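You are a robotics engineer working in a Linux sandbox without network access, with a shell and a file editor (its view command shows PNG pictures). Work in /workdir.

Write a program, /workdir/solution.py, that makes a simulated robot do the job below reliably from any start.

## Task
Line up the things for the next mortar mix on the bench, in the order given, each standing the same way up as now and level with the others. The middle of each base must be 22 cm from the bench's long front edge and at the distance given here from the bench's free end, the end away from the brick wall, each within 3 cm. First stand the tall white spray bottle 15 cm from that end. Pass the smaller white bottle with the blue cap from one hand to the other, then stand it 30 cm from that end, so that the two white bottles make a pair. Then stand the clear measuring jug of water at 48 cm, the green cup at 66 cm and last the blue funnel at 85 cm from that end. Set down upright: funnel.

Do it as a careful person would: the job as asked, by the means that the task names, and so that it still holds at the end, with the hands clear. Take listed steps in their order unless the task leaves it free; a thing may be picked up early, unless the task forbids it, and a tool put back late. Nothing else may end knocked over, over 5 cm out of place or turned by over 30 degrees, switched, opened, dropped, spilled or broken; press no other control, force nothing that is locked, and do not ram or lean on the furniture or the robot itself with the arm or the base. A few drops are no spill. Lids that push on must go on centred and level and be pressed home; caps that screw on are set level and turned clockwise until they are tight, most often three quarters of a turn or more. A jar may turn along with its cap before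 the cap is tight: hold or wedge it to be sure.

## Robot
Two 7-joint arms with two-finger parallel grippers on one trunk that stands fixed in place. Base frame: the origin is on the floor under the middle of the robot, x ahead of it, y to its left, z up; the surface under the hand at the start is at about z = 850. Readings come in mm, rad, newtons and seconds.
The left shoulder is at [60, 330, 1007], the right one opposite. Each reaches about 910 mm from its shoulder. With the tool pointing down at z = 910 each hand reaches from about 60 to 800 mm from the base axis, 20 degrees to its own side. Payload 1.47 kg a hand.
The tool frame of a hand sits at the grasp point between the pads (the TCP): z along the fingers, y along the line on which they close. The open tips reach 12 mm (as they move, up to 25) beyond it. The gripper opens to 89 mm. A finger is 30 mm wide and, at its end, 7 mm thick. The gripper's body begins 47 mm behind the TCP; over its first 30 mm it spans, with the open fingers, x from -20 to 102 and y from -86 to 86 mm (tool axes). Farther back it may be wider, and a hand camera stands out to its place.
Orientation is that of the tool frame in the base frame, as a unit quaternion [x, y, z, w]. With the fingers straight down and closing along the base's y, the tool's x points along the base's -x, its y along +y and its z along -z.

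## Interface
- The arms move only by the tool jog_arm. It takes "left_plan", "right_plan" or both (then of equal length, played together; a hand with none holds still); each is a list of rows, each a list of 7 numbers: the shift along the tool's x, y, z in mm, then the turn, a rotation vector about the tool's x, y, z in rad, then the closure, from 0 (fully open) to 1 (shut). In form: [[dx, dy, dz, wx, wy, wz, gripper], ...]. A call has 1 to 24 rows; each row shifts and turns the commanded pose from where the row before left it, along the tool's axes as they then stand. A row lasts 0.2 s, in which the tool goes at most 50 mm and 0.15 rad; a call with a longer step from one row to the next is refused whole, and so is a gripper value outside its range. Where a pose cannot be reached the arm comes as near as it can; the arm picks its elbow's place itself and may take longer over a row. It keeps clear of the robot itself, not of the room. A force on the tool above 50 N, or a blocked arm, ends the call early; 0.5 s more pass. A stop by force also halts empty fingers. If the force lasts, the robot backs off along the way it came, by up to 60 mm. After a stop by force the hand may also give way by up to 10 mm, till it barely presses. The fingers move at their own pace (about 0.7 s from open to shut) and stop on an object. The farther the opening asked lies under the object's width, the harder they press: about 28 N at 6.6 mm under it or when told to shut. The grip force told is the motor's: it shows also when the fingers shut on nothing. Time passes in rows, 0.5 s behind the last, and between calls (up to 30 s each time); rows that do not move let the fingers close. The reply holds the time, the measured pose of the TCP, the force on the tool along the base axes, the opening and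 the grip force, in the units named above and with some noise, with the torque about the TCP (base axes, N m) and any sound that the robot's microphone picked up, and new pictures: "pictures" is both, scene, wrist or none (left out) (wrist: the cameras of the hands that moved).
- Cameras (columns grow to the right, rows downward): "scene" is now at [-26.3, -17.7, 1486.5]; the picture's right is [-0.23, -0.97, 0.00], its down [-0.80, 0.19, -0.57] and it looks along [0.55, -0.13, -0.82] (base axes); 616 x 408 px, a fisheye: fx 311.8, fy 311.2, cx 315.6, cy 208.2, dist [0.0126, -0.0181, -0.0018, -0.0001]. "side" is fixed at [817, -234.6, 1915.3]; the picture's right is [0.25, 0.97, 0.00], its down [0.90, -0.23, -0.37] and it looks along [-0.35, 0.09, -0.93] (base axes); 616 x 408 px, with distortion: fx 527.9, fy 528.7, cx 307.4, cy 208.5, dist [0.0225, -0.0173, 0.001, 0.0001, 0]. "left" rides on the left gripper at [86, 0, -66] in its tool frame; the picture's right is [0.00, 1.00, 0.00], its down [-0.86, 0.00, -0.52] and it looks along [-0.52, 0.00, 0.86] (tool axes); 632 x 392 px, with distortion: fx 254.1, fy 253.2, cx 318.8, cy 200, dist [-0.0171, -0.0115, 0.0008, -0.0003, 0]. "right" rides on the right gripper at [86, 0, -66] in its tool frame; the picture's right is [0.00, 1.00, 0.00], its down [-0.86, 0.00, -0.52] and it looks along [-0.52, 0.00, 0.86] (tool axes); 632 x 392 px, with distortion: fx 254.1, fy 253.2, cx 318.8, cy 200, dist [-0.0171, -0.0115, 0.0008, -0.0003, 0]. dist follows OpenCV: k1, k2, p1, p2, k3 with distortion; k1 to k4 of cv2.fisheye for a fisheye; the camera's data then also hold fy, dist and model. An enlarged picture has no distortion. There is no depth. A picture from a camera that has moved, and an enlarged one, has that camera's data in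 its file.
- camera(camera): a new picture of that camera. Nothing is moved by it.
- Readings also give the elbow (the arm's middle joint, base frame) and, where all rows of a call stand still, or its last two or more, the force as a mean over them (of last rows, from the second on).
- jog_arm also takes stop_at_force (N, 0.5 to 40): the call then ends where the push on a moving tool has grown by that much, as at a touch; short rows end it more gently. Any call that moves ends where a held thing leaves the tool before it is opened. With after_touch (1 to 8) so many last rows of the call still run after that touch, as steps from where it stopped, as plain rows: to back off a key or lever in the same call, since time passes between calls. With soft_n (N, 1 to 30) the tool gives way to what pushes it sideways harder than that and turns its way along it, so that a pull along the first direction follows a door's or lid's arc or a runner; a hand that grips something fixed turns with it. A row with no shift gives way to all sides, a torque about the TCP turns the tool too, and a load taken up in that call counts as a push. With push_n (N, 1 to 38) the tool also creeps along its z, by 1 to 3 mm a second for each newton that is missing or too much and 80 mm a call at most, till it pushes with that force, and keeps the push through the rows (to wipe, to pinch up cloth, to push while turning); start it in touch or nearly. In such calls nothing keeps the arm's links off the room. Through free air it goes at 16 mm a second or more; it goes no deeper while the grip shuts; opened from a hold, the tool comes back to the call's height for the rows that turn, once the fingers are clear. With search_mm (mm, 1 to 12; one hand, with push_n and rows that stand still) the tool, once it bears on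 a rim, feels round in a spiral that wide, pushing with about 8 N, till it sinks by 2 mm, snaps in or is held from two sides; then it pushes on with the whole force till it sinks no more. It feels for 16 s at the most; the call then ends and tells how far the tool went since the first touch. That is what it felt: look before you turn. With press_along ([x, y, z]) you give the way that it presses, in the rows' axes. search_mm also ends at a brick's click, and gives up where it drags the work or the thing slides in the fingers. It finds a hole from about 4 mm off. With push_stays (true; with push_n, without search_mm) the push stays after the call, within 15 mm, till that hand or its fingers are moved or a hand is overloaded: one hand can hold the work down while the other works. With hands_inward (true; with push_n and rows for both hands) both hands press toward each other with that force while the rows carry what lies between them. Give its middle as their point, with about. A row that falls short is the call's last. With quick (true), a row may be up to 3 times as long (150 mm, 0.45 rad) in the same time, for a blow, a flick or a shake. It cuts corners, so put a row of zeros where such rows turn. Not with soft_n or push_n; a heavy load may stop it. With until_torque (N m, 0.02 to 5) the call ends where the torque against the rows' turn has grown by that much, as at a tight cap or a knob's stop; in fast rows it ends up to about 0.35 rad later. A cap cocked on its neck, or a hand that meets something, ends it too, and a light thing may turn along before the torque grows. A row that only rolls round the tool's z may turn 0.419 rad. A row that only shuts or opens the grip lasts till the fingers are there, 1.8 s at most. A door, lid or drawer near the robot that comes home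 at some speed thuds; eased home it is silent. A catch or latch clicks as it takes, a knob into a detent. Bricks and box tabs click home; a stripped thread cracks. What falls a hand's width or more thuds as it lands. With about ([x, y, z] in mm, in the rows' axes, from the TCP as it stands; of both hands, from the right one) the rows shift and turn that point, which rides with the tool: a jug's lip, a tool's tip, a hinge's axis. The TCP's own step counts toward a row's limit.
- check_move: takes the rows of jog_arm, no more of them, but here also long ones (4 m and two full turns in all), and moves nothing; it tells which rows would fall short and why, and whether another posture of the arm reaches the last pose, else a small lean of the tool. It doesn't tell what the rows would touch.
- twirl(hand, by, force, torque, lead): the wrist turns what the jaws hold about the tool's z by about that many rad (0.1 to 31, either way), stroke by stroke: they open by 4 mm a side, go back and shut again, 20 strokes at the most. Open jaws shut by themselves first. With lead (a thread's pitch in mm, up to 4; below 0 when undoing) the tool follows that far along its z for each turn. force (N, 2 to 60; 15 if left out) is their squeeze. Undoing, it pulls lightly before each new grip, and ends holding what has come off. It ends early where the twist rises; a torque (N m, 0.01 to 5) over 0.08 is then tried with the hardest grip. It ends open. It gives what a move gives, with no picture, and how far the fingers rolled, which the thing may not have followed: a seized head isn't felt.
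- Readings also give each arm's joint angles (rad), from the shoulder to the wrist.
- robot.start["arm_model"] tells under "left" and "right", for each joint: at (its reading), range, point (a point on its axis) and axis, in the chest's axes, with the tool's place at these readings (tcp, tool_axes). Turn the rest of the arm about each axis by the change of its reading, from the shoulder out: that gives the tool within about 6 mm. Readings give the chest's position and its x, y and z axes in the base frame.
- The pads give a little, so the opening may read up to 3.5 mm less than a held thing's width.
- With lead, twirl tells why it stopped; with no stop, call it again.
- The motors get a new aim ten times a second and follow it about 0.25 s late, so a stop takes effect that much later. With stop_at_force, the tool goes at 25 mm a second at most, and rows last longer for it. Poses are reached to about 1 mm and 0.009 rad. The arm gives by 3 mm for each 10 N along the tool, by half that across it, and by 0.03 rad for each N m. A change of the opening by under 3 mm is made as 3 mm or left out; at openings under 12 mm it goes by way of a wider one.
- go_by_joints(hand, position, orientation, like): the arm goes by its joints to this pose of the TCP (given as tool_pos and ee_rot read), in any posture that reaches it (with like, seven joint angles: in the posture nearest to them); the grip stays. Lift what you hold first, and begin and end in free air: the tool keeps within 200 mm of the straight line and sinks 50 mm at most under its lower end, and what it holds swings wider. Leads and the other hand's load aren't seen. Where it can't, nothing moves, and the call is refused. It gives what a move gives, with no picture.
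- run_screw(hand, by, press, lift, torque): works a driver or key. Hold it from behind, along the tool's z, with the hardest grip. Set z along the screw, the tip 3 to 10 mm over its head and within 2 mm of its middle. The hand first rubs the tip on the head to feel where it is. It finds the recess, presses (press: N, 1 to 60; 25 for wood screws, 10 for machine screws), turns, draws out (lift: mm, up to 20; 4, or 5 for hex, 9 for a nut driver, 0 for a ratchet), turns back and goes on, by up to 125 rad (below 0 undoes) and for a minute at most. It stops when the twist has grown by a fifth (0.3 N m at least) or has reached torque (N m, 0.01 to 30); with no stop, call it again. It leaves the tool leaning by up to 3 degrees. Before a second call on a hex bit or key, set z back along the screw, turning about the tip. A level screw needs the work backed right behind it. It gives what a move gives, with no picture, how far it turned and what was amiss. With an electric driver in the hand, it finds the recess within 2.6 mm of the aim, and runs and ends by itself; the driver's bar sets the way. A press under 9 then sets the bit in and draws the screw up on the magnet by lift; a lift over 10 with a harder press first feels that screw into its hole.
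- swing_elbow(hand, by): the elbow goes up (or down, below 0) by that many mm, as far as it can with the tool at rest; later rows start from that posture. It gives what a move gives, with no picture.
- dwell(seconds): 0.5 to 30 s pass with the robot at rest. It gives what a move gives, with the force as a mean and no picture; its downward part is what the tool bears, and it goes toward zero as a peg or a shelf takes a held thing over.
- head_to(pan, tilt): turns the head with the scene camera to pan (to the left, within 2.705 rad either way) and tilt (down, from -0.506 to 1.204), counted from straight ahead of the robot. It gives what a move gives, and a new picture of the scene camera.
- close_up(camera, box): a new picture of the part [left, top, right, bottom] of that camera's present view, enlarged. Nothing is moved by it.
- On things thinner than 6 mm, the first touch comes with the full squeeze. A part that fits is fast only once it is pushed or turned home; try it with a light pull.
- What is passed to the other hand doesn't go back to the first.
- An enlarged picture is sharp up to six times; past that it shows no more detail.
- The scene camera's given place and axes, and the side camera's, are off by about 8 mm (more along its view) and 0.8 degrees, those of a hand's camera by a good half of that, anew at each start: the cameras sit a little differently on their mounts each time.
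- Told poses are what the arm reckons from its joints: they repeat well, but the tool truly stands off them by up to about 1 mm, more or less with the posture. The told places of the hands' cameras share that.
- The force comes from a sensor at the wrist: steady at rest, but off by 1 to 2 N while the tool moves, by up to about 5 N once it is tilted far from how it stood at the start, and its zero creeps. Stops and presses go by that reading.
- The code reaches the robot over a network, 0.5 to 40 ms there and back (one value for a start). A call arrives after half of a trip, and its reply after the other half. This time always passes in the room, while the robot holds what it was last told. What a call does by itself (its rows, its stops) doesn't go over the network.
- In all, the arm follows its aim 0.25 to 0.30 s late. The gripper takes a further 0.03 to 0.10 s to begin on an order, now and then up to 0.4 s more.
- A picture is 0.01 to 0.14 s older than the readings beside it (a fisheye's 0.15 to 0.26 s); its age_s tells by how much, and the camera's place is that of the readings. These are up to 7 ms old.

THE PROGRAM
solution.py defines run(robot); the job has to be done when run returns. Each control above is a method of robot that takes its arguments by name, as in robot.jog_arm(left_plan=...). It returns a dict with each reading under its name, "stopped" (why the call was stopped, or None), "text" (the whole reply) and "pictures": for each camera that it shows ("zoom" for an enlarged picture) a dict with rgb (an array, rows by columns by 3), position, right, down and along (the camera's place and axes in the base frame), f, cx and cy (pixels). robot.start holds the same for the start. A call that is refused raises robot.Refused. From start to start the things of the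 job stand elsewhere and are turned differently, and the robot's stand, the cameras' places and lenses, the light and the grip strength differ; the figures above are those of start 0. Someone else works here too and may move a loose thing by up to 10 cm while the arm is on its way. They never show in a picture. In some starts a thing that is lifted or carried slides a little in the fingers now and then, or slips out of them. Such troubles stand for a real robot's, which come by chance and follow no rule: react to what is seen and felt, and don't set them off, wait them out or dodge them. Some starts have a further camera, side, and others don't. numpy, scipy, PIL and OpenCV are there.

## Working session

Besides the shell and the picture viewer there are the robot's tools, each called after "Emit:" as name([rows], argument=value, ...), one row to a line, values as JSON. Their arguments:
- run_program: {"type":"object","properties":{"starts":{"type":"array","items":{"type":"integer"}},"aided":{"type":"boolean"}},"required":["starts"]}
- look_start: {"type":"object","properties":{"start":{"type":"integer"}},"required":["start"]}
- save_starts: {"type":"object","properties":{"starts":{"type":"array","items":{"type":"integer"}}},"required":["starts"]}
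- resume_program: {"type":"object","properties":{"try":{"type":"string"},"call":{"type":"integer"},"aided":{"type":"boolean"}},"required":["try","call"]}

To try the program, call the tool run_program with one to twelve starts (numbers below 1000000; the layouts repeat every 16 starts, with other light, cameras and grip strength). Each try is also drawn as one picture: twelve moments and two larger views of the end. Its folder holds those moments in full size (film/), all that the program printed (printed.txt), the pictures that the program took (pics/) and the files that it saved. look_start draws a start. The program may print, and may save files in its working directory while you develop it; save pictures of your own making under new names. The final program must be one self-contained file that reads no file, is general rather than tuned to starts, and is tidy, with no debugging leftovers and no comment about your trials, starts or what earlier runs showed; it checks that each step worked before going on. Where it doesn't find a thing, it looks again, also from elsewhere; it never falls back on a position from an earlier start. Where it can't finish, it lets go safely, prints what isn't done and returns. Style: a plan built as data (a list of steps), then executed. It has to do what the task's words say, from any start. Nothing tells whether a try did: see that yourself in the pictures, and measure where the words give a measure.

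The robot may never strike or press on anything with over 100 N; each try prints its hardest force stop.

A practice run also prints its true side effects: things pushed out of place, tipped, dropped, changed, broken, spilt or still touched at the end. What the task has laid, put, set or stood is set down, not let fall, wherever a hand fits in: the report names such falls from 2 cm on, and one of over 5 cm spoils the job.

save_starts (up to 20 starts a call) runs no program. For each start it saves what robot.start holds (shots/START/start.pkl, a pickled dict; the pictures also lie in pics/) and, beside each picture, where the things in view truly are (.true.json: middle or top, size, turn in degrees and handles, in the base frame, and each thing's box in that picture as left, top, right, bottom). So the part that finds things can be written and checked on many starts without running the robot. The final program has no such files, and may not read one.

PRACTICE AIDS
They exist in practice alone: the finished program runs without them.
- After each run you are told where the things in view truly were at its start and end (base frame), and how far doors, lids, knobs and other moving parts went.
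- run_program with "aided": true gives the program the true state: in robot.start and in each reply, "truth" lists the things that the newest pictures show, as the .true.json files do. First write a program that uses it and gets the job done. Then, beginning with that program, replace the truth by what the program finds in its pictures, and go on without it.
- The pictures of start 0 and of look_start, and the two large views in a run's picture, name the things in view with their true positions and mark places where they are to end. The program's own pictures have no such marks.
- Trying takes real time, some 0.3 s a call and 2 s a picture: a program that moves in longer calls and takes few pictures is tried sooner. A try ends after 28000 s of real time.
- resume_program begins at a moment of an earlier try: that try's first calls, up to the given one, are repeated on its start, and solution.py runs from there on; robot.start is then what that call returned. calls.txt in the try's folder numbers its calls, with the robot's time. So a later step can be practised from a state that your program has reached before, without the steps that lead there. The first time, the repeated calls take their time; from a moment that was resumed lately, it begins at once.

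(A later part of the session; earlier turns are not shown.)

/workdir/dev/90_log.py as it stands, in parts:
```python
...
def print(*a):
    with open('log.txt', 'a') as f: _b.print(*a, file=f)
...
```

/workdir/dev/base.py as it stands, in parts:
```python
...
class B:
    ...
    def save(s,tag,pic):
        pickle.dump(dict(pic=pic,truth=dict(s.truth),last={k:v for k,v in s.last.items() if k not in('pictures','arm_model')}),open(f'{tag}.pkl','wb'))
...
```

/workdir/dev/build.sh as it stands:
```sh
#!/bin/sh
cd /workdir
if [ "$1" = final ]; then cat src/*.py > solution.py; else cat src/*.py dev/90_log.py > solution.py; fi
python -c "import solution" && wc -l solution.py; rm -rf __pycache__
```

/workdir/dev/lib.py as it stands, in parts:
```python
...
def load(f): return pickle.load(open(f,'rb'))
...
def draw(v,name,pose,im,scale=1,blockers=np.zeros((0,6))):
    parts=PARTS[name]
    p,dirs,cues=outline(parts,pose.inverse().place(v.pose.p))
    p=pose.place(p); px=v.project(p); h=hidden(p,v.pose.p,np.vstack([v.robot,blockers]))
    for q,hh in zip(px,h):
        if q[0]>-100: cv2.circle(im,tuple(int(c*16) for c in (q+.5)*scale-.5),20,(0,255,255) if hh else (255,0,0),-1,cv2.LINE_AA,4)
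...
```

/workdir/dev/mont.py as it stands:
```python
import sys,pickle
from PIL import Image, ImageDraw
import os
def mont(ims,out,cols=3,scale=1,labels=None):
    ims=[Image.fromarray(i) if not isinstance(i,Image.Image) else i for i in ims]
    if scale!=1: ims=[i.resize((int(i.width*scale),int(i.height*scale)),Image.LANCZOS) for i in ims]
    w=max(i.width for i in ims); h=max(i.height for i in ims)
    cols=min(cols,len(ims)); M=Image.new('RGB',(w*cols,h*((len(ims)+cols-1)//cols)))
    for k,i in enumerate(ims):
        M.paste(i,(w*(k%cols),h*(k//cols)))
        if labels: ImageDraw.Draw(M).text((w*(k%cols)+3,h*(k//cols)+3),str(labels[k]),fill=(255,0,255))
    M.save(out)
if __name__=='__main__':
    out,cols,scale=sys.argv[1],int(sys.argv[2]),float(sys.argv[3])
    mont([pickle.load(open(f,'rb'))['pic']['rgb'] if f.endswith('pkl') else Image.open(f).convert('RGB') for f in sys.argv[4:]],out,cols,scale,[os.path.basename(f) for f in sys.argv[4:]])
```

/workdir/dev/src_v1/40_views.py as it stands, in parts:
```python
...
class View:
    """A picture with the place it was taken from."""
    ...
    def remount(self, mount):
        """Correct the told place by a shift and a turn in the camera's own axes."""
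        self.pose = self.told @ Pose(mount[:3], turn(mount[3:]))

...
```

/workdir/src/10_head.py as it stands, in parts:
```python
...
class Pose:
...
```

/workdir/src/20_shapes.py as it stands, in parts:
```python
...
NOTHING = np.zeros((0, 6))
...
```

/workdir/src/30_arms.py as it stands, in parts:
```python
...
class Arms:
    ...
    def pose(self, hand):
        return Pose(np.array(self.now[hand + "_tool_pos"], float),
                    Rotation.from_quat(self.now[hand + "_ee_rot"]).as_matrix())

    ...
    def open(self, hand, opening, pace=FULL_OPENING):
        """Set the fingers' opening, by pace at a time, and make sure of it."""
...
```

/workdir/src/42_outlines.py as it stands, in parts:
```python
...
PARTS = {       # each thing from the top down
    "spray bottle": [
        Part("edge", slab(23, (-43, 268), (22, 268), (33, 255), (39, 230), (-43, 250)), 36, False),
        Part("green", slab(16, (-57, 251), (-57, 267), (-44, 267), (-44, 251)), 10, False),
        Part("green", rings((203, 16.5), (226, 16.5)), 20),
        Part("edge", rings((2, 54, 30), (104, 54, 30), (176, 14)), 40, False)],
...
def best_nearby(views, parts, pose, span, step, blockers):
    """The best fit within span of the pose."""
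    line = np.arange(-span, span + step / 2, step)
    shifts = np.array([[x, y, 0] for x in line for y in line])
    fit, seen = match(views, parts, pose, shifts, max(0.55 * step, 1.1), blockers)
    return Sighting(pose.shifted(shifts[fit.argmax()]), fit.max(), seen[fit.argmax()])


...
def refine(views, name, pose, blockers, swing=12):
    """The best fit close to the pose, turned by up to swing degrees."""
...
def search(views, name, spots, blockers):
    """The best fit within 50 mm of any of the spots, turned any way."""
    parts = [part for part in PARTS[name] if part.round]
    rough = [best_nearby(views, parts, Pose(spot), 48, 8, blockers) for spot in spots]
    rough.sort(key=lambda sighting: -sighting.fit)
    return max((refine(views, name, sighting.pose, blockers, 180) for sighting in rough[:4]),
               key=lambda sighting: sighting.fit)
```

```bash
cd /workdir && ls runs/028_start1016 runs/028_start1016/film | head -40; cat runs/028_start1016/printed.txt | head; sed -n 1,400p runs/028_start1016/calls.txt | cut -c1-170 | sed -n 58,100p
```

```text
runs/028_start1016:
calls.txt
film
film.png
pics
printed.txt
solution.py

runs/028_start1016/film:
00_0s.png
01_25s.png
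02_72s.png
03_92s.png
04_107s.png
05_129s.png
06_145s.png
07_181s.png
08_205s.png
09_235s.png
10_265s.png
11_284s.png
small bottle: the right hand stopped 0 mm short (stopped in row 5 (right hand): the held thing left the tool; the commanded pose is now the measured one)
Done: stand the spray bottle
Done: pass the small bottle
Done: stand the jug
Done: stand the cup
Done: stand the funnel
58 103.0 s check_move
59 106.4 s jog_arm
60 106.4 s camera
61 107.3 s jog_arm
62 110.7 s jog_arm
63 110.7 s camera
64 112.5 s jog_arm
65 114.0 s jog_arm
66 115.1 s dwell
67 119.2 s jog_arm
68 119.2 s check_move
69 120.4 s jog_arm
70 120.4 s camera
71 120.6 s camera
72 120.7 s close_up
73 129.0 s check_move
74 129.0 s check_move
75 129.1 s check_move
76 129.9 s jog_arm
77 129.9 s camera
78 130.8 s jog_arm
79 134.2 s jog_arm
80 134.2 s camera
81 136.1 s jog_arm
82 137.6 s jog_arm
83 137.7 s camera
84 137.8 s close_up
85 138.0 s close_up
86 138.2 s check_move
87 139.4 s jog_arm
88 140.6 s jog_arm
89 141.7 s jog_arm
90 142.9 s jog_arm
91 144.1 s jog_arm
92 145.3 s jog_arm
93 146.4 s jog_arm
94 147.6 s jog_arm
95 148.8 s jog_arm
96 150.0 s jog_arm
97 151.2 s jog_arm
98 152.1 s jog_arm
99 152.8 s check_move
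100 158.2 s jog_arm
```

View /workdir/runs/028_start1016/film.png

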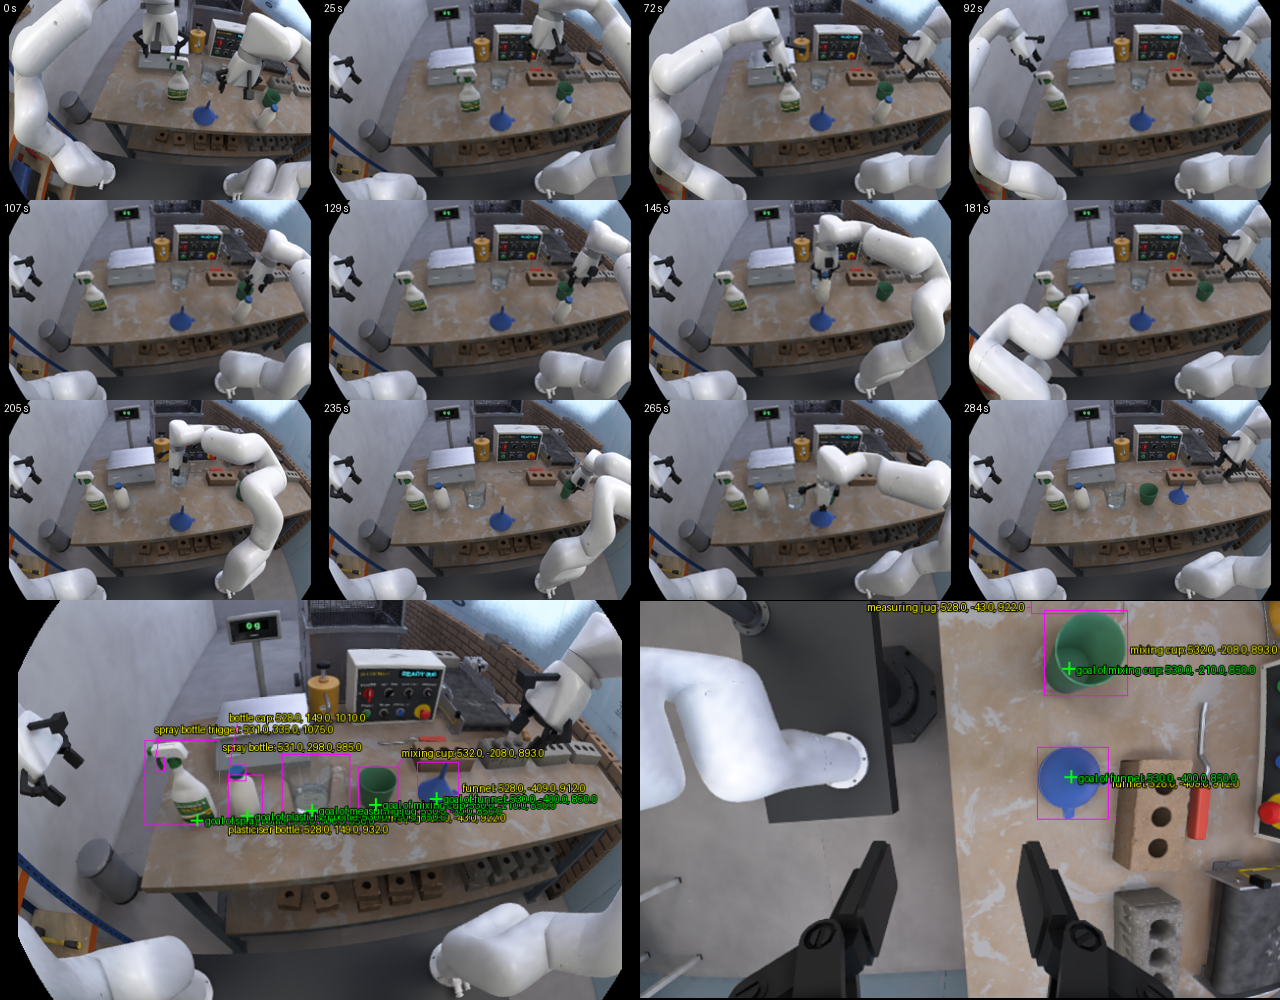

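```bash
cd /workdir && ls runs/028_start1011/pics | grep png | tr '\n' ' '; sed -n 128,160p runs/028_start1011/calls.txt | tr '\n' ';'
```

```text
000_left.png 000_right.png 000_scene.png 000_side.png 001_scene.png 009_left.png 013_left.png 016_left.png 020_right.png 024_right.png 027_right.png 028_zoom.png 029_zoom.png 030_zoom.png 036_left.png 040_left.png 043_scene.png 044_zoom.png 057_left.png 058_scene.png 059_zoom.png 068_right.png 072_right.png 076_scene.png 077_zoom.png 091_left.png 092_zoom.png 095_left.png 104_scene.png 105_zoom.png 117_left.png 118_scene.png 119_zoom.png 127_right.png 130_right.png 133_scene.png 146_right.png 147_scene.png 148_zoom.png 152_right.png 153_zoom.png 161_scene.png 162_zoom.png 163_zoom.png 167_right.png 170_right.png 171_zoom.png 175_scene.png 176_zoom.png 190_right.png 191_scene.png 192_zoom.png 197_right.png 200_right.png 204_scene.png 205_zoom.png 219_right.png 222_scene.png 223_zoom.png 128 186.2 s camera;129 186.4 s camera;130 186.5 s close_up;131 187.2 s check_move;132 187.4 s check_move;133 191.5 s jog_arm;134 191.6 s camera;135 191.6 s close_up;136 192.5 s jog_arm;137 194.5 s jog_arm;138 194.5 s check_move;139 195.6 s jog_arm;140 195.7 s check_move;141 197.6 s jog_arm;142 197.6 s camera;143 197.8 s close_up;144 198.0 s close_up;145 198.9 s check_move;146 199.1 s check_move;147 203.4 s jog_arm;148 203.4 s camera;149 204.2 s jog_arm;150 207.4 s jog_arm;151 207.4 s camera;152 207.5 s close_up;153 208.8 s jog_arm;154 210.1 s jog_arm;155 210.1 s camera;156 210.3 s close_up;157 210.7 s check_move;158 211.8 s jog_arm;159 212.9 s jog_arm;160 214.0 s jog_arm;
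```

View /workdir/runs/028_start1011/film.png

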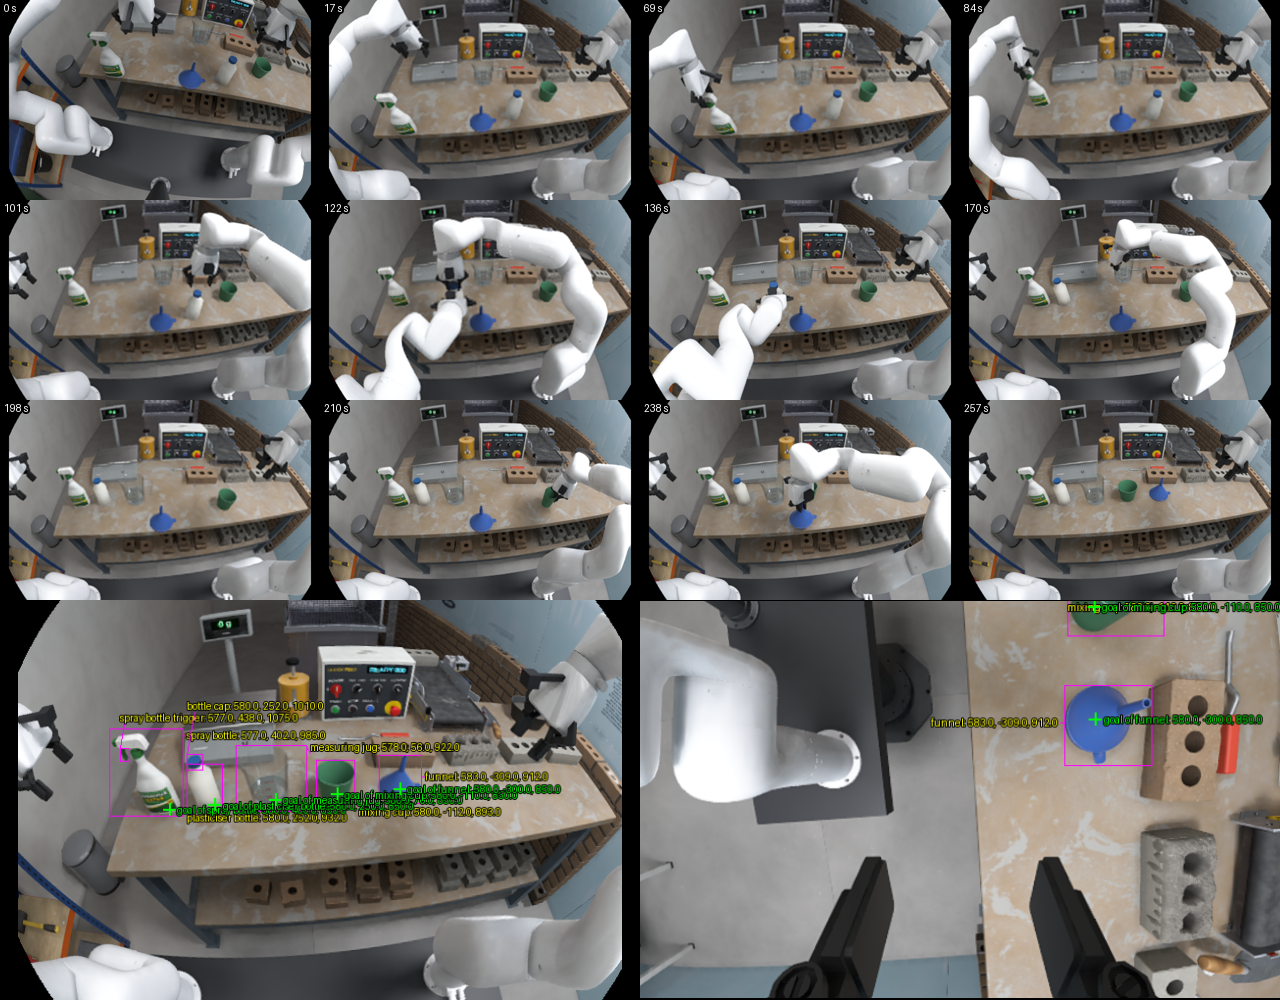

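```bash
cd /workdir && python - <<'EOF'
from PIL import Image
d='runs/028_start1011/pics/'
names=['147_scene','152_right','153_zoom','161_scene']
ims=[Image.open(d+n+'.png').convert('RGB') for n in names]
W=Image.new('RGB',(1264,816))
for i,im in enumerate(ims):
    im.thumbnail((632,408)); W.paste(im,((i%2)*632,(i//2)*408))
W.save('dev/o.png')
EOF
```

```text
(no output)
```

View /workdir/dev/o.png

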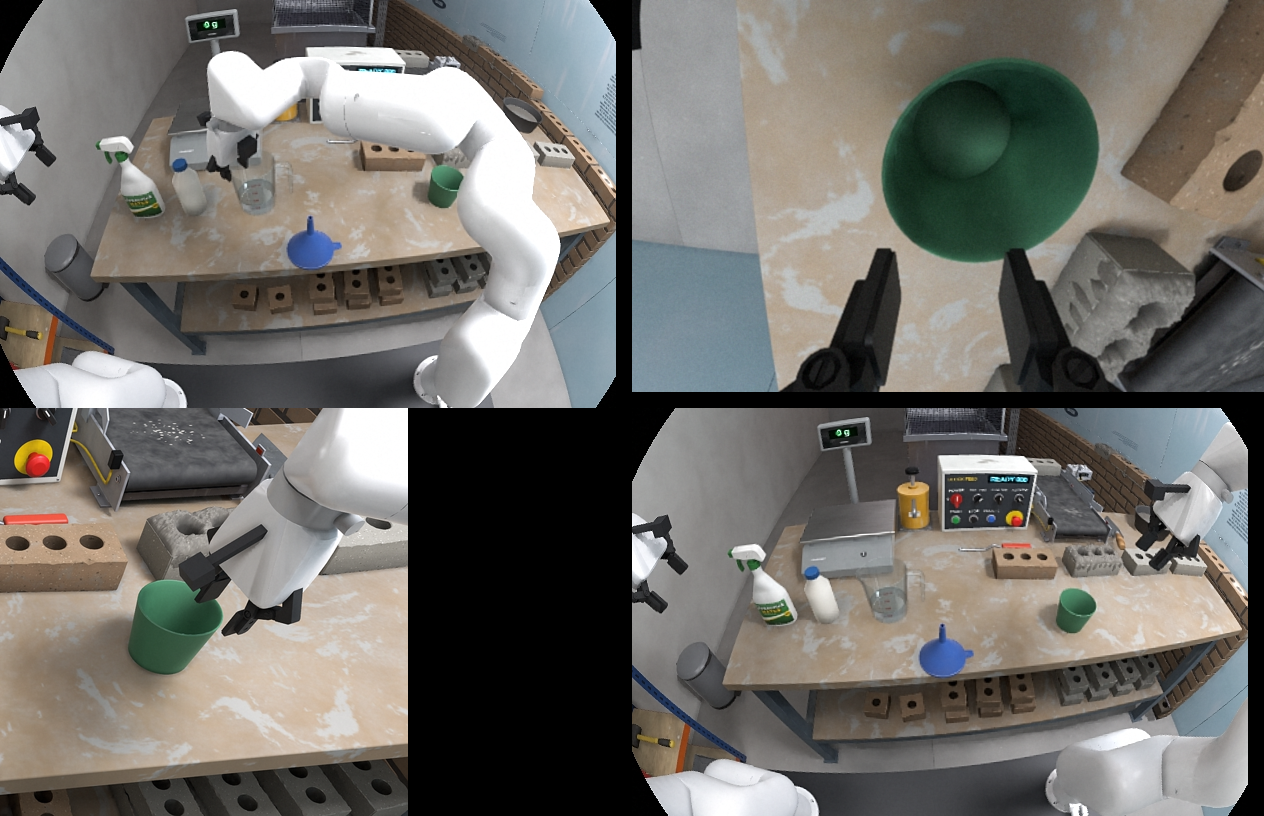

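```bash
cd /workdir && dev/build.sh && cat dev/90_log.py | head -120
```

```text
1444 solution.py

# ================================================================ DEV LOGGING
import builtins as _b, time as _t, collections as _c, pickle as _p
def print(*a):
    with open('log.txt', 'a') as f: _b.print(*a, file=f)
_NAMES = {'spray bottle': ('spray bottle', -2.5), 'plasticiser bottle': ('small bottle', 0), 'measuring jug': ('jug', 14.5), 'mixing cup': ('cup', 0), 'funnel': ('funnel', 10)}
_TR = {}; _RAW = {}; _T = _c.defaultdict(lambda: [0, 0.]); _N = [0]; _J = []
def _take(rep, now):
    for t in rep.get('truth', []) or []:
        if t['name'] == 'front of the bench': _TR['corner'] = np.array([t['top'][0] - 130, t['top'][1] + 900, 850.])
        key = (np.array(t.get('centre', t.get('top', [0, 0, 0]))), t.get('tilt', 0))
        n = t['name']
        if n in _NAMES:
            n, off = _NAMES[n]; yaw = np.radians(t['yaw'])
            p = np.array(t['centre']) - off * flat(yaw); p[2] = t['foot_top_z'][0]
            _TR[n] = Pose(p, turn(yaw * UP))
        held = _J and _J[0].hold and _J[0].hold.name == n
        if n in _RAW and (np.abs(key[0] - _RAW[n][0]).max() > 2.5 and not held or abs(key[1] - _RAW[n][1]) > 2):
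            print('      * truth', n, 'moved', np.round(key[0] - _RAW[n][0]), 'tilt', key[1], 'z', t.get('foot_top_z'), 't', now['time'])
        _RAW[n] = key
_call = Arms.call
def _timed(self, control, **a):
    t = _t.perf_counter(); _N[0] += 1
    try:
        r = _call(self, control, **a)
        _take(r, self.now)
        if r.get('stopped') and 'as much as was asked' not in r['stopped']: print('   STOP', _N[0], r['stopped'])
        if control == 'check_move' and 'every row' not in r['text']: print('   check', r['text'][:150])
        if control != 'check_move':
            for x in r['text'].split('\n'):
                if 'sound' in x or 'heard' in x: print('   SOUND', x)
        if control == 'jog_arm' and _J and _J[0].hold:
            h = _J[0].hold.hand; n = _J[0].hold.name
            print('    .', _N[0], 't', r['time'], h, np.round(r[h + '_tool_pos']), 'F', r[h + '_wrist_force'], 'gap', r[h + '_finger_gap'], r[h + '_gripper_force'], 'in-hand err', np.round(_TR[n].p - _J[0].held_pose().p) if n in _TR else '')
        if control in ('camera', 'close_up'):
            pic = r['pictures']['zoom' if control == 'close_up' else a['camera']]
            pic = dict(pic, rgb=cv2.imencode('.png', pic['rgb'])[1])
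            _p.dump(dict(cam=a['camera'], pic=pic, truth=r.get('truth'), last={k: v for k, v in self.now.items() if k not in ('pictures', 'truth', 'arm_model')}), open(f'c{_N[0]:04d}.pkl', 'wb'))
        return r
    except Trouble as e:
        print('   REFUSED', e); raise
    finally: _T[control][0] += 1; _T[control][1] += _t.perf_counter() - t
Arms.call = _timed
def _wrap(cls, name, before=None, after=None):
    f = getattr(cls, name)
    def g(self, *a, **k):
        if before: before(self, *a)
        r = f(self, *a, **k)
        if after: after(self, r, *a)
        return r
    setattr(cls, name, g)
def _err(n, pose): return f"err {np.round(pose.p - _TR[n].p)} {np.degrees(wrap(pose.yaw - _TR[n].yaw)) if n in ('jug', 'funnel', 'spray bottle') else 0:.0f}" if n in _TR else np.round(pose.p)
def _az(j, h): return round(np.degrees(swing_and_twist(h.tool(j.eyes.poses[h.name]).R)[1]))
_wrap(Job, '__init__', after=lambda j, r, robot: (_J.append(j), _take(robot.start, robot.start)))
_wrap(Job, 'attempt', before=lambda j, s: print('==', s.thing, 'call', _N[0], 't', j.arms.now['time']))
_wrap(Job, 'tour', before=lambda j, s: print('tour', s, j.eyes.lost))
_wrap(Job, 'take', before=lambda j, h: print('   take', h.hand, 'az', _az(j, h), 'cost', h.grip.cost, np.round(j.eyes.poses[h.name].R @ h.grip.tool.p), 'at', np.round(j.eyes.poses[h.name].p)),
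      after=lambda j, r, h: print('   gripped', _N[0], 'empty', j.held_at[1], j.arms.opening(h.hand), j.arms.now[h.hand + '_gripper_force'], j.arms.now[h.hand + '_wrist_force'], np.round(j.arms.now[h.hand + '_joint angles'], 1)))
_wrap(Job, 'choose_meeting', after=lambda j, r, *a: print('   meeting', np.round(r[1]), _az(j, r[0]), _az(j, r[2])))
_wrap(Job, 'let_go', before=lambda j, h: print('   let go', _N[0], h.hand, np.round(j.arms.pose(h.hand).p), j.arms.now[h.hand + '_wrist_force'], j.arms.opening(h.hand)))
_wrap(Arms, 'untwist', after=lambda a, r, h: print('untwist', h, np.round(a.pose(h).p), np.round(a.now[h + '_joint angles'], 1)))
_wrap(Eyes, 'follow', after=lambda e, s, n, v: (v.camera != 'scene' or s.fit < .42 or np.linalg.norm(s.pose.p - e.poses[n].p) > 10) and print('     see', _N[0], n, v.camera, f'fit {s.fit:.2f} seen {s.seen:.1f} shift {np.linalg.norm(s.pose.p - e.poses[n].p):.0f}', _err(n, s.pose)))
_wrap(Eyes, 'learn_bench', after=lambda e, r, v: (print('bench', e.bench and (np.round(e.bench.corner - _TR.get('corner', 0), 1), np.round(np.degrees(e.bench.inward[1]), 2))), _p.dump((e.mounts, e.whites), open('cal2.pkl', 'wb'))))
def _spy(name, show):
    f = globals()[name]
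    def g(*a, **k):
        r = f(*a, **k); show(r, *a); return r
    globals()[name] = g
_spy('calibrate', lambda r, *a: print('calibrate', r[1]))
_spy('find_bench', lambda r, *a: print('clearness', round(r[1], 2)))
_spy('search', lambda s, v, n, spots, b: len(spots) > 20 and print('   found', n, f'{s.fit:.2f} seen {s.seen:.1f}', _err(n, s.pose)))
_spy('level_route', lambda r, *a: print('   route room', round(r[1]), 'corners', len(r[0])))
_run = run
def run(robot):
    t = _t.perf_counter()
    try: _run(robot)
    except Exception:
        import traceback; print(traceback.format_exc()); raise
    finally:
        j = _J[0]
        if 'corner' in _TR:
            for s in PLAN:
                if s.thing in _TR: print('END', s.thing, np.round(_TR[s.thing].p - _TR['corner'] - (220, -s.from_end, 0)), 'tilt', _RAW[s.thing][1])
        print('sim', j.arms.now['time'], 'real', round(_t.perf_counter() - t), 'cpu', round(_t.process_time()), {k: (v[0], round(v[1])) for k, v in _T.items()})
```

Emit:
run_program(starts=[1011], aided=true)

```text
start 1011: the program ran to its end; ended at 283 s after 231 calls; force stops 0; side effects: none; picture: runs/029_start1011/film.png
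truly, at the start (base frame, mm): spray bottle middle [384.0, 324.0, 985.0], turned -90.0 degrees; front of the bench top [490.0, -350.0, 850.0], turned -90.0 degrees; plasticiser bottle middle [437.0, -225.0, 932.0], turned 95.0 degrees; measuring jug middle [714.0, -117.0, 922.0], turned -90.0 degrees; mixing cup middle [544.0, -460.0, 893.0], turned -55.0 degrees; funnel middle [409.0, -70.0, 912.0], turned -86.0 degrees; bottle cap middle [437.0, -225.0, 1010.0], turned 95.0 degrees; spray bottle trigger middle [384.0, 360.0, 1075.0], turned to -0.0 degrees (shut 0.0, open 20.0); face brick middle [715.0, -350.0, 878.0], turned -94.0 degrees
truly, at the end (base frame, mm): spray bottle middle [575.0, 405.0, 985.0], turned -90.0 degrees; front of the bench top [490.0, -350.0, 850.0], turned -90.0 degrees; plasticiser bottle middle [579.0, 252.0, 932.0], turned 101.0 degrees; measuring jug middle [578.0, 57.0, 922.0], turned -90.0 degrees; mixing cup middle [580.0, -110.0, 893.0], turned -54.0 degrees; funnel middle [583.0, -306.0, 912.0], turned -86.0 degrees; spray bottle trigger middle [575.0, 442.0, 1075.0], turned to -0.0 degrees (shut 0.0, open 20.0); bottle cap middle [579.0, 252.0, 1010.0], turned 101.0 degrees
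truly, parts that move: spray bottle trigger turns from 0 (shut) to 20 (open) degrees: -0 at the start, -0 to -0 on the way, -0 at the end; bench scale tare button slides from 0 (shut) to 2 (open) mm: -0 at the start, -0 to -0 on the way, -0 at the end; power isolator turns from -90 (shut) to 0 (open) degrees: 0 at the start, 0 to 0 on the way, 0 at the end; belt direction switch turns from -40 (shut) to 40 (open) degrees: 40 at the start, 40 to 40 on the way, 40 at the end; start button slides from 0 (shut) to 5 (open) mm: -0 at the start, -0 to -0 on the way, -0 at the end; stop button slides from 0 (shut) to 5 (open) mm: -0 at the start, -0 to -0 on the way, -0 at the end; belt speed dial turns from -60 (shut) to 60 (open) degrees: 0 at the start, 0 to 0 on the way, 0 at the end; mortar pump slides from 0 (shut) to 35 (open) mm: -0 at the start, -0 to -0 on the way, -0 at the end
```

```bash
cd /workdir && dev/build.sh final >/dev/null; grep -v "^    \. " runs/029_start1011/log.txt | sed -n '/== cup/,$p' | cut -c1-200 | head -50; cat runs/028_start1011/pics/152_right.json; cat dev/lib.py | head -60
```

```text
== cup call 155 t 207.2
   take right az 105 cost 0.0 [-46. -12.  66.] at [ 545. -460.  850.]
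     see 159 cup right fit 0.64 seen 0.9 shift 2 err [3. 1. 0.] 0
     see 163 cup right fit 0.50 seen 1.5 shift 2 err [ 1. -0.  0.] 0
   gripped 164 empty 0.5 5.2 25.1 [-1.2, -0.1, 2.6] [ 0.1 -0.  -0.4  2.3  0.1  0.8 -2.2]
   route room 26 corners 3
      * truth cup moved [-1. 55.  4.] tilt 5 z [850.0, 946.0] t 224.8
cup: the cup slipped in the right hand
   let go 175 right [ 509. -187.  947.] [0.1, -0.9, 1.7] 3.5
      * truth cup moved [ 0. -3. -4.] tilt 0 z [850.0, 935.0] t 231.5
     see 179 cup right fit 0.67 seen 0.9 shift 7 err [ 2. -1.  0.] 0
== cup call 181 t 232.6
   take right az 105 cost 0.0 [-46. -12.  66.] at [ 559. -181.  850.]
     see 185 cup right fit 0.64 seen 0.9 shift 0 err [ 2. -1.  0.] 0
     see 189 cup right fit 0.58 seen 1.2 shift 0 err [ 2. -1.  0.] 0
      * truth cup moved [ 0. -3.  1.] tilt 0 z [851.0, 937.0] t 240.1
   gripped 190 empty 0.30000000000000004 5.2 26.2 [-1.8, -1.1, 3.4] [ 0.3 -0.  -0.   2.3 -0.   0.8 -1.5]
   route room 27 corners 2
      * truth cup moved [  2.   0. -24.] tilt 4 z [850.0, 945.0] t 247.3
   let go 197 right [ 538. -120.  924.] [-0.2, -0.4, -0.3] 4.5
      * truth cup moved [-1.  0. -4.] tilt 0 z [850.0, 935.0] t 250.2
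     see 201 cup right fit 0.66 seen 0.9 shift 3 err [2. 0. 0.] 0
== funnel call 203 t 251.4
   take right az 36 cost 0.0 [  0.   0. 102.] at [407. -60. 850.]
     see 208 funnel right fit 0.76 seen 0.8 shift 1 err [-1. -1.  0.] 2
     see 211 funnel right fit 0.65 seen 0.8 shift 0 err [-1. -1.  0.] 2
   gripped 212 empty 0.2 18.5 26.9 [-0.1, -0.3, 0.1] [ 0.5 -0.1  0.2  2.2  0.   1.   0. ]
   route room 39 corners 4
      * truth funnel moved [  1.   1. -29.] tilt 0 z [850.0, 975.0] t 275.7
   let go 223 right [ 581. -297.  952.] [-0.3, -0.1, -0.2] 18.5
     see 227 funnel right fit 0.75 seen 0.8 shift 1 err [-1. -1.  0.] 2
Done: stand the spray bottle
Done: pass the small bottle
Done: stand the jug
Done: stand the cup
Done: stand the funnel
END spray bottle [-5.  2.  0.] tilt 0
END small bottle [-1.  2.  0.] tilt 0
END jug [-2.  2.  0.] tilt 0
END cup [0. 0. 0.] tilt 0
END funnel [2. 4. 0.] tilt 0
sim 282.6 real 573 cpu 52 {'head_to': (1, 3), 'jog_arm': (118, 371), 'go_by_joints': (3, 6), 'check_move': (42, 53), 'camera': (44, 56), 'close_up': (21, 32), 'dwell': (2, 4)}
{"position": [458.2, -394.0, 1050.1], "right": [0.9571, 0.2558, 0.1363], "down": [0.154, -0.8471, 0.5087], "along": [0.2456, -0.4659, -0.8501], "f": 254.1, "cx": 318.8, "cy": 200.0, "fy": 253.2, "dist": [-0.0171, -0.0115, 0.0008, -0.0003, 0], "model": "radial", "age_s": 0.034}import sys, glob, pickle, os, time
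sys.path.insert(0,'/workdir/dev')
from mont import mont
for f in ['10_head','20_shapes','30_arms','40_views','42_outlines']:
    if os.path.exists(f'/workdir/src/{f}.py'): exec(open(f'/workdir/src/{f}.py').read())
def load(f): return pickle.load(open(f,'rb'))
NAMES = {'spray bottle': ('spray bottle', -2.5), 'plasticiser bottle': ('small bottle', 0), 'measuring jug': ('jug', 14.5), 'mixing cup': ('cup', 0), 'funnel': ('funnel', 10)}
def truth(tr):
    out={}
    for t in tr:
        if t['name']=='front of the bench': out['corner']=np.array([t['top'][0]-130,t['top'][1]+900,850.])
        if t['name'] in NAMES:
            n,off=NAMES[t['name']]; yaw=np.radians(t['yaw']); p=np.array(t['centre'])-off*flat(yaw); p[2]=t['foot_top_z'][0]
            out[n]=Pose(p,turn(yaw*UP))
    return out
OLD=[d for d in sorted(glob.glob('/workdir/runs/00[67]*')) if os.path.exists(d+'/z1.pkl')]
def survey(d):
    ds=[load(f'{d}/{n}.pkl') for n in ['v001','v002','v003','v004','v005','v006','v007','z0','z1']]
    return ds,[View(x['cam'],x['pic'],NOTHING) for x in ds]
def robot_balls(last):
    out=[np.zeros((0,6))]
    for h in SIDE:
        if h+'_tool_pos' not in last: continue
        t=Pose(np.array(last[h+'_tool_pos'],float),Rotation.from_quat(last[h+'_ee_rot']).as_matrix())
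        hs=hand_solid(last[h+'_finger_gap'])[:-3]
        out.append(placed(hs,t))
        w=t.backed(247).p; e=np.array(last[h+'_elbow'])
        out.append(balls((*(w+(e-w)*k),55) for k in np.linspace(0,1,8)))
    return np.vstack(out)
def mkview(x,d):
    m,col=load(d+'/cal.pkl')
    v=View(x['cam'],x['pic'],NOTHING); v.remount(m[CAMERAS.index(x['cam'])]); w=col[x['cam']]/np.array([1.13,1,.88]); v.white=np.float32(w/w[1]); v.robot=robot_balls(x['last'])
    return v
def draw(v,name,pose,im,scale=1,blockers=np.zeros((0,6))):
    parts=PARTS[name]
    p,dirs,cues=outline(parts,pose.inverse().place(v.pose.p))
    p=pose.place(p); px=v.project(p); h=hidden(p,v.pose.p,np.vstack([v.robot,blockers]))
    for q,hh in zip(px,h):
        if q[0]>-100: cv2.circle(im,tuple(int(c*16) for c in (q+.5)*scale-.5),20,(0,255,255) if hh else (255,0,0),-1,cv2.LINE_AA,4)
for f in ['44_eyes','50_routes','60_job']: exec(open(f'/workdir/src/{f}.py').read().replace('def run(','def run_('))
def loadc(f):
    x=load(f); x['pic']['rgb']=cv2.imdecode(x['pic']['rgb'],1); return x
def tool(l,h): return Pose(np.array(l[h+'_tool_pos'],float),Rotation.from_quat(l[h+'_ee_rot']).as_matrix())
```

```bash
cd /workdir && cat > dev/t_1011.py <<'EOF'
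import sys; sys.path.insert(0,'/workdir/dev')
from lib import *
import json
from PIL import Image
d='/workdir/runs/028_start1011/pics/'
mounts,whites=load('/workdir/runs/029_start1011/cal2.pkl')
def V(n,cam):
    j=json.load(open(d+n+'.json')); j['rgb']=np.array(Image.open(d+n+'.png').convert('RGB'))
    v=View(cam,j,NOTHING); v.remount(mounts[cam]); v.white=whites[cam]; return v
for n,cam in [('147_scene','scene'),('152_right','right'),('153_zoom','scene'),('161_scene','scene'),('167_right','right')]:
    v=V(n,cam); last=Pose(np.array([545.,-460,850]))
    st=best_nearby([v],PARTS['cup'],last,4,1,NOTHING); sh=refine([v],'cup',last,NOTHING)
    se=search([v],'cup',[last.p+(x,y,0) for x in (-90,0,90) for y in (-90,0,90)],NOTHING)
    print(n,[(np.round(s.pose.p[:2]),round(s.fit,2),round(s.seen,2)) for s in (st,sh,se)])
vs=[V('153_zoom','scene'),V('152_right','right')]
st=best_nearby(vs,PARTS['cup'],last,4,1,NOTHING); sh=refine(vs,'cup',last,NOTHING)
se=search(vs,'cup',[last.p+(x,y,0) for x in (-90,0,90) for y in (-90,0,90)],NOTHING)
print([(np.round(s.pose.p[:2]),round(s.fit,2),round(s.seen,2)) for s in (st,sh,se)])
ims=[]
for v in vs:
    im=np.ascontiguousarray(np.clip(v.rgb-6,0,255).astype(np.uint8)); draw(v,'cup',last,im); ims.append(im)
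W=Image.new('RGB',(1100,408)); W.paste(Image.fromarray(ims[0]),(0,0)); W.paste(Image.fromarray(ims[1]),(420,0)); W.save('/workdir/dev/o.png')
EOF
python dev/t_1011.py
```

```text
147_scene [(array([ 549., -462.]), np.float64(0.57), np.float64(1.0)), (array([ 549., -462.]), np.float64(0.57), np.float64(1.0)), (array([ 549., -462.]), np.float64(0.57), np.float64(1.0))]
152_right [(array([ 541., -458.]), np.float64(0.02), np.float64(1.0)), (array([ 525., -441.]), np.float64(0.05), np.float64(1.0)), (array([ 509., -439.]), np.float64(0.69), np.float64(1.0))]
153_zoom [(array([ 541., -460.]), np.float64(0.29), np.float64(1.0)), (array([ 536., -456.]), np.float64(0.62), np.float64(1.0)), (array([ 536., -456.]), np.float64(0.62), np.float64(1.0))]
161_scene [(array([ 541., -457.]), np.float64(0.13), np.float64(1.0)), (array([ 525., -449.]), np.float64(0.16), np.float64(1.0)), (array([ 488., -427.]), np.float64(0.71), np.float64(1.0))]
167_right [(array([ 541., -461.]), np.float64(0.01), np.float64(0.77)), (array([ 525., -443.]), np.float64(0.02), np.float64(1.0)), (array([ 483., -425.]), np.float64(0.58), np.float64(1.0))]
[(array([ 541., -460.]), np.float64(0.16), np.float64(2.0)), (array([ 536., -456.]), np.float64(0.35), np.float64(2.0)), (array([ 509., -439.]), np.float64(0.38), np.float64(2.0))]
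```

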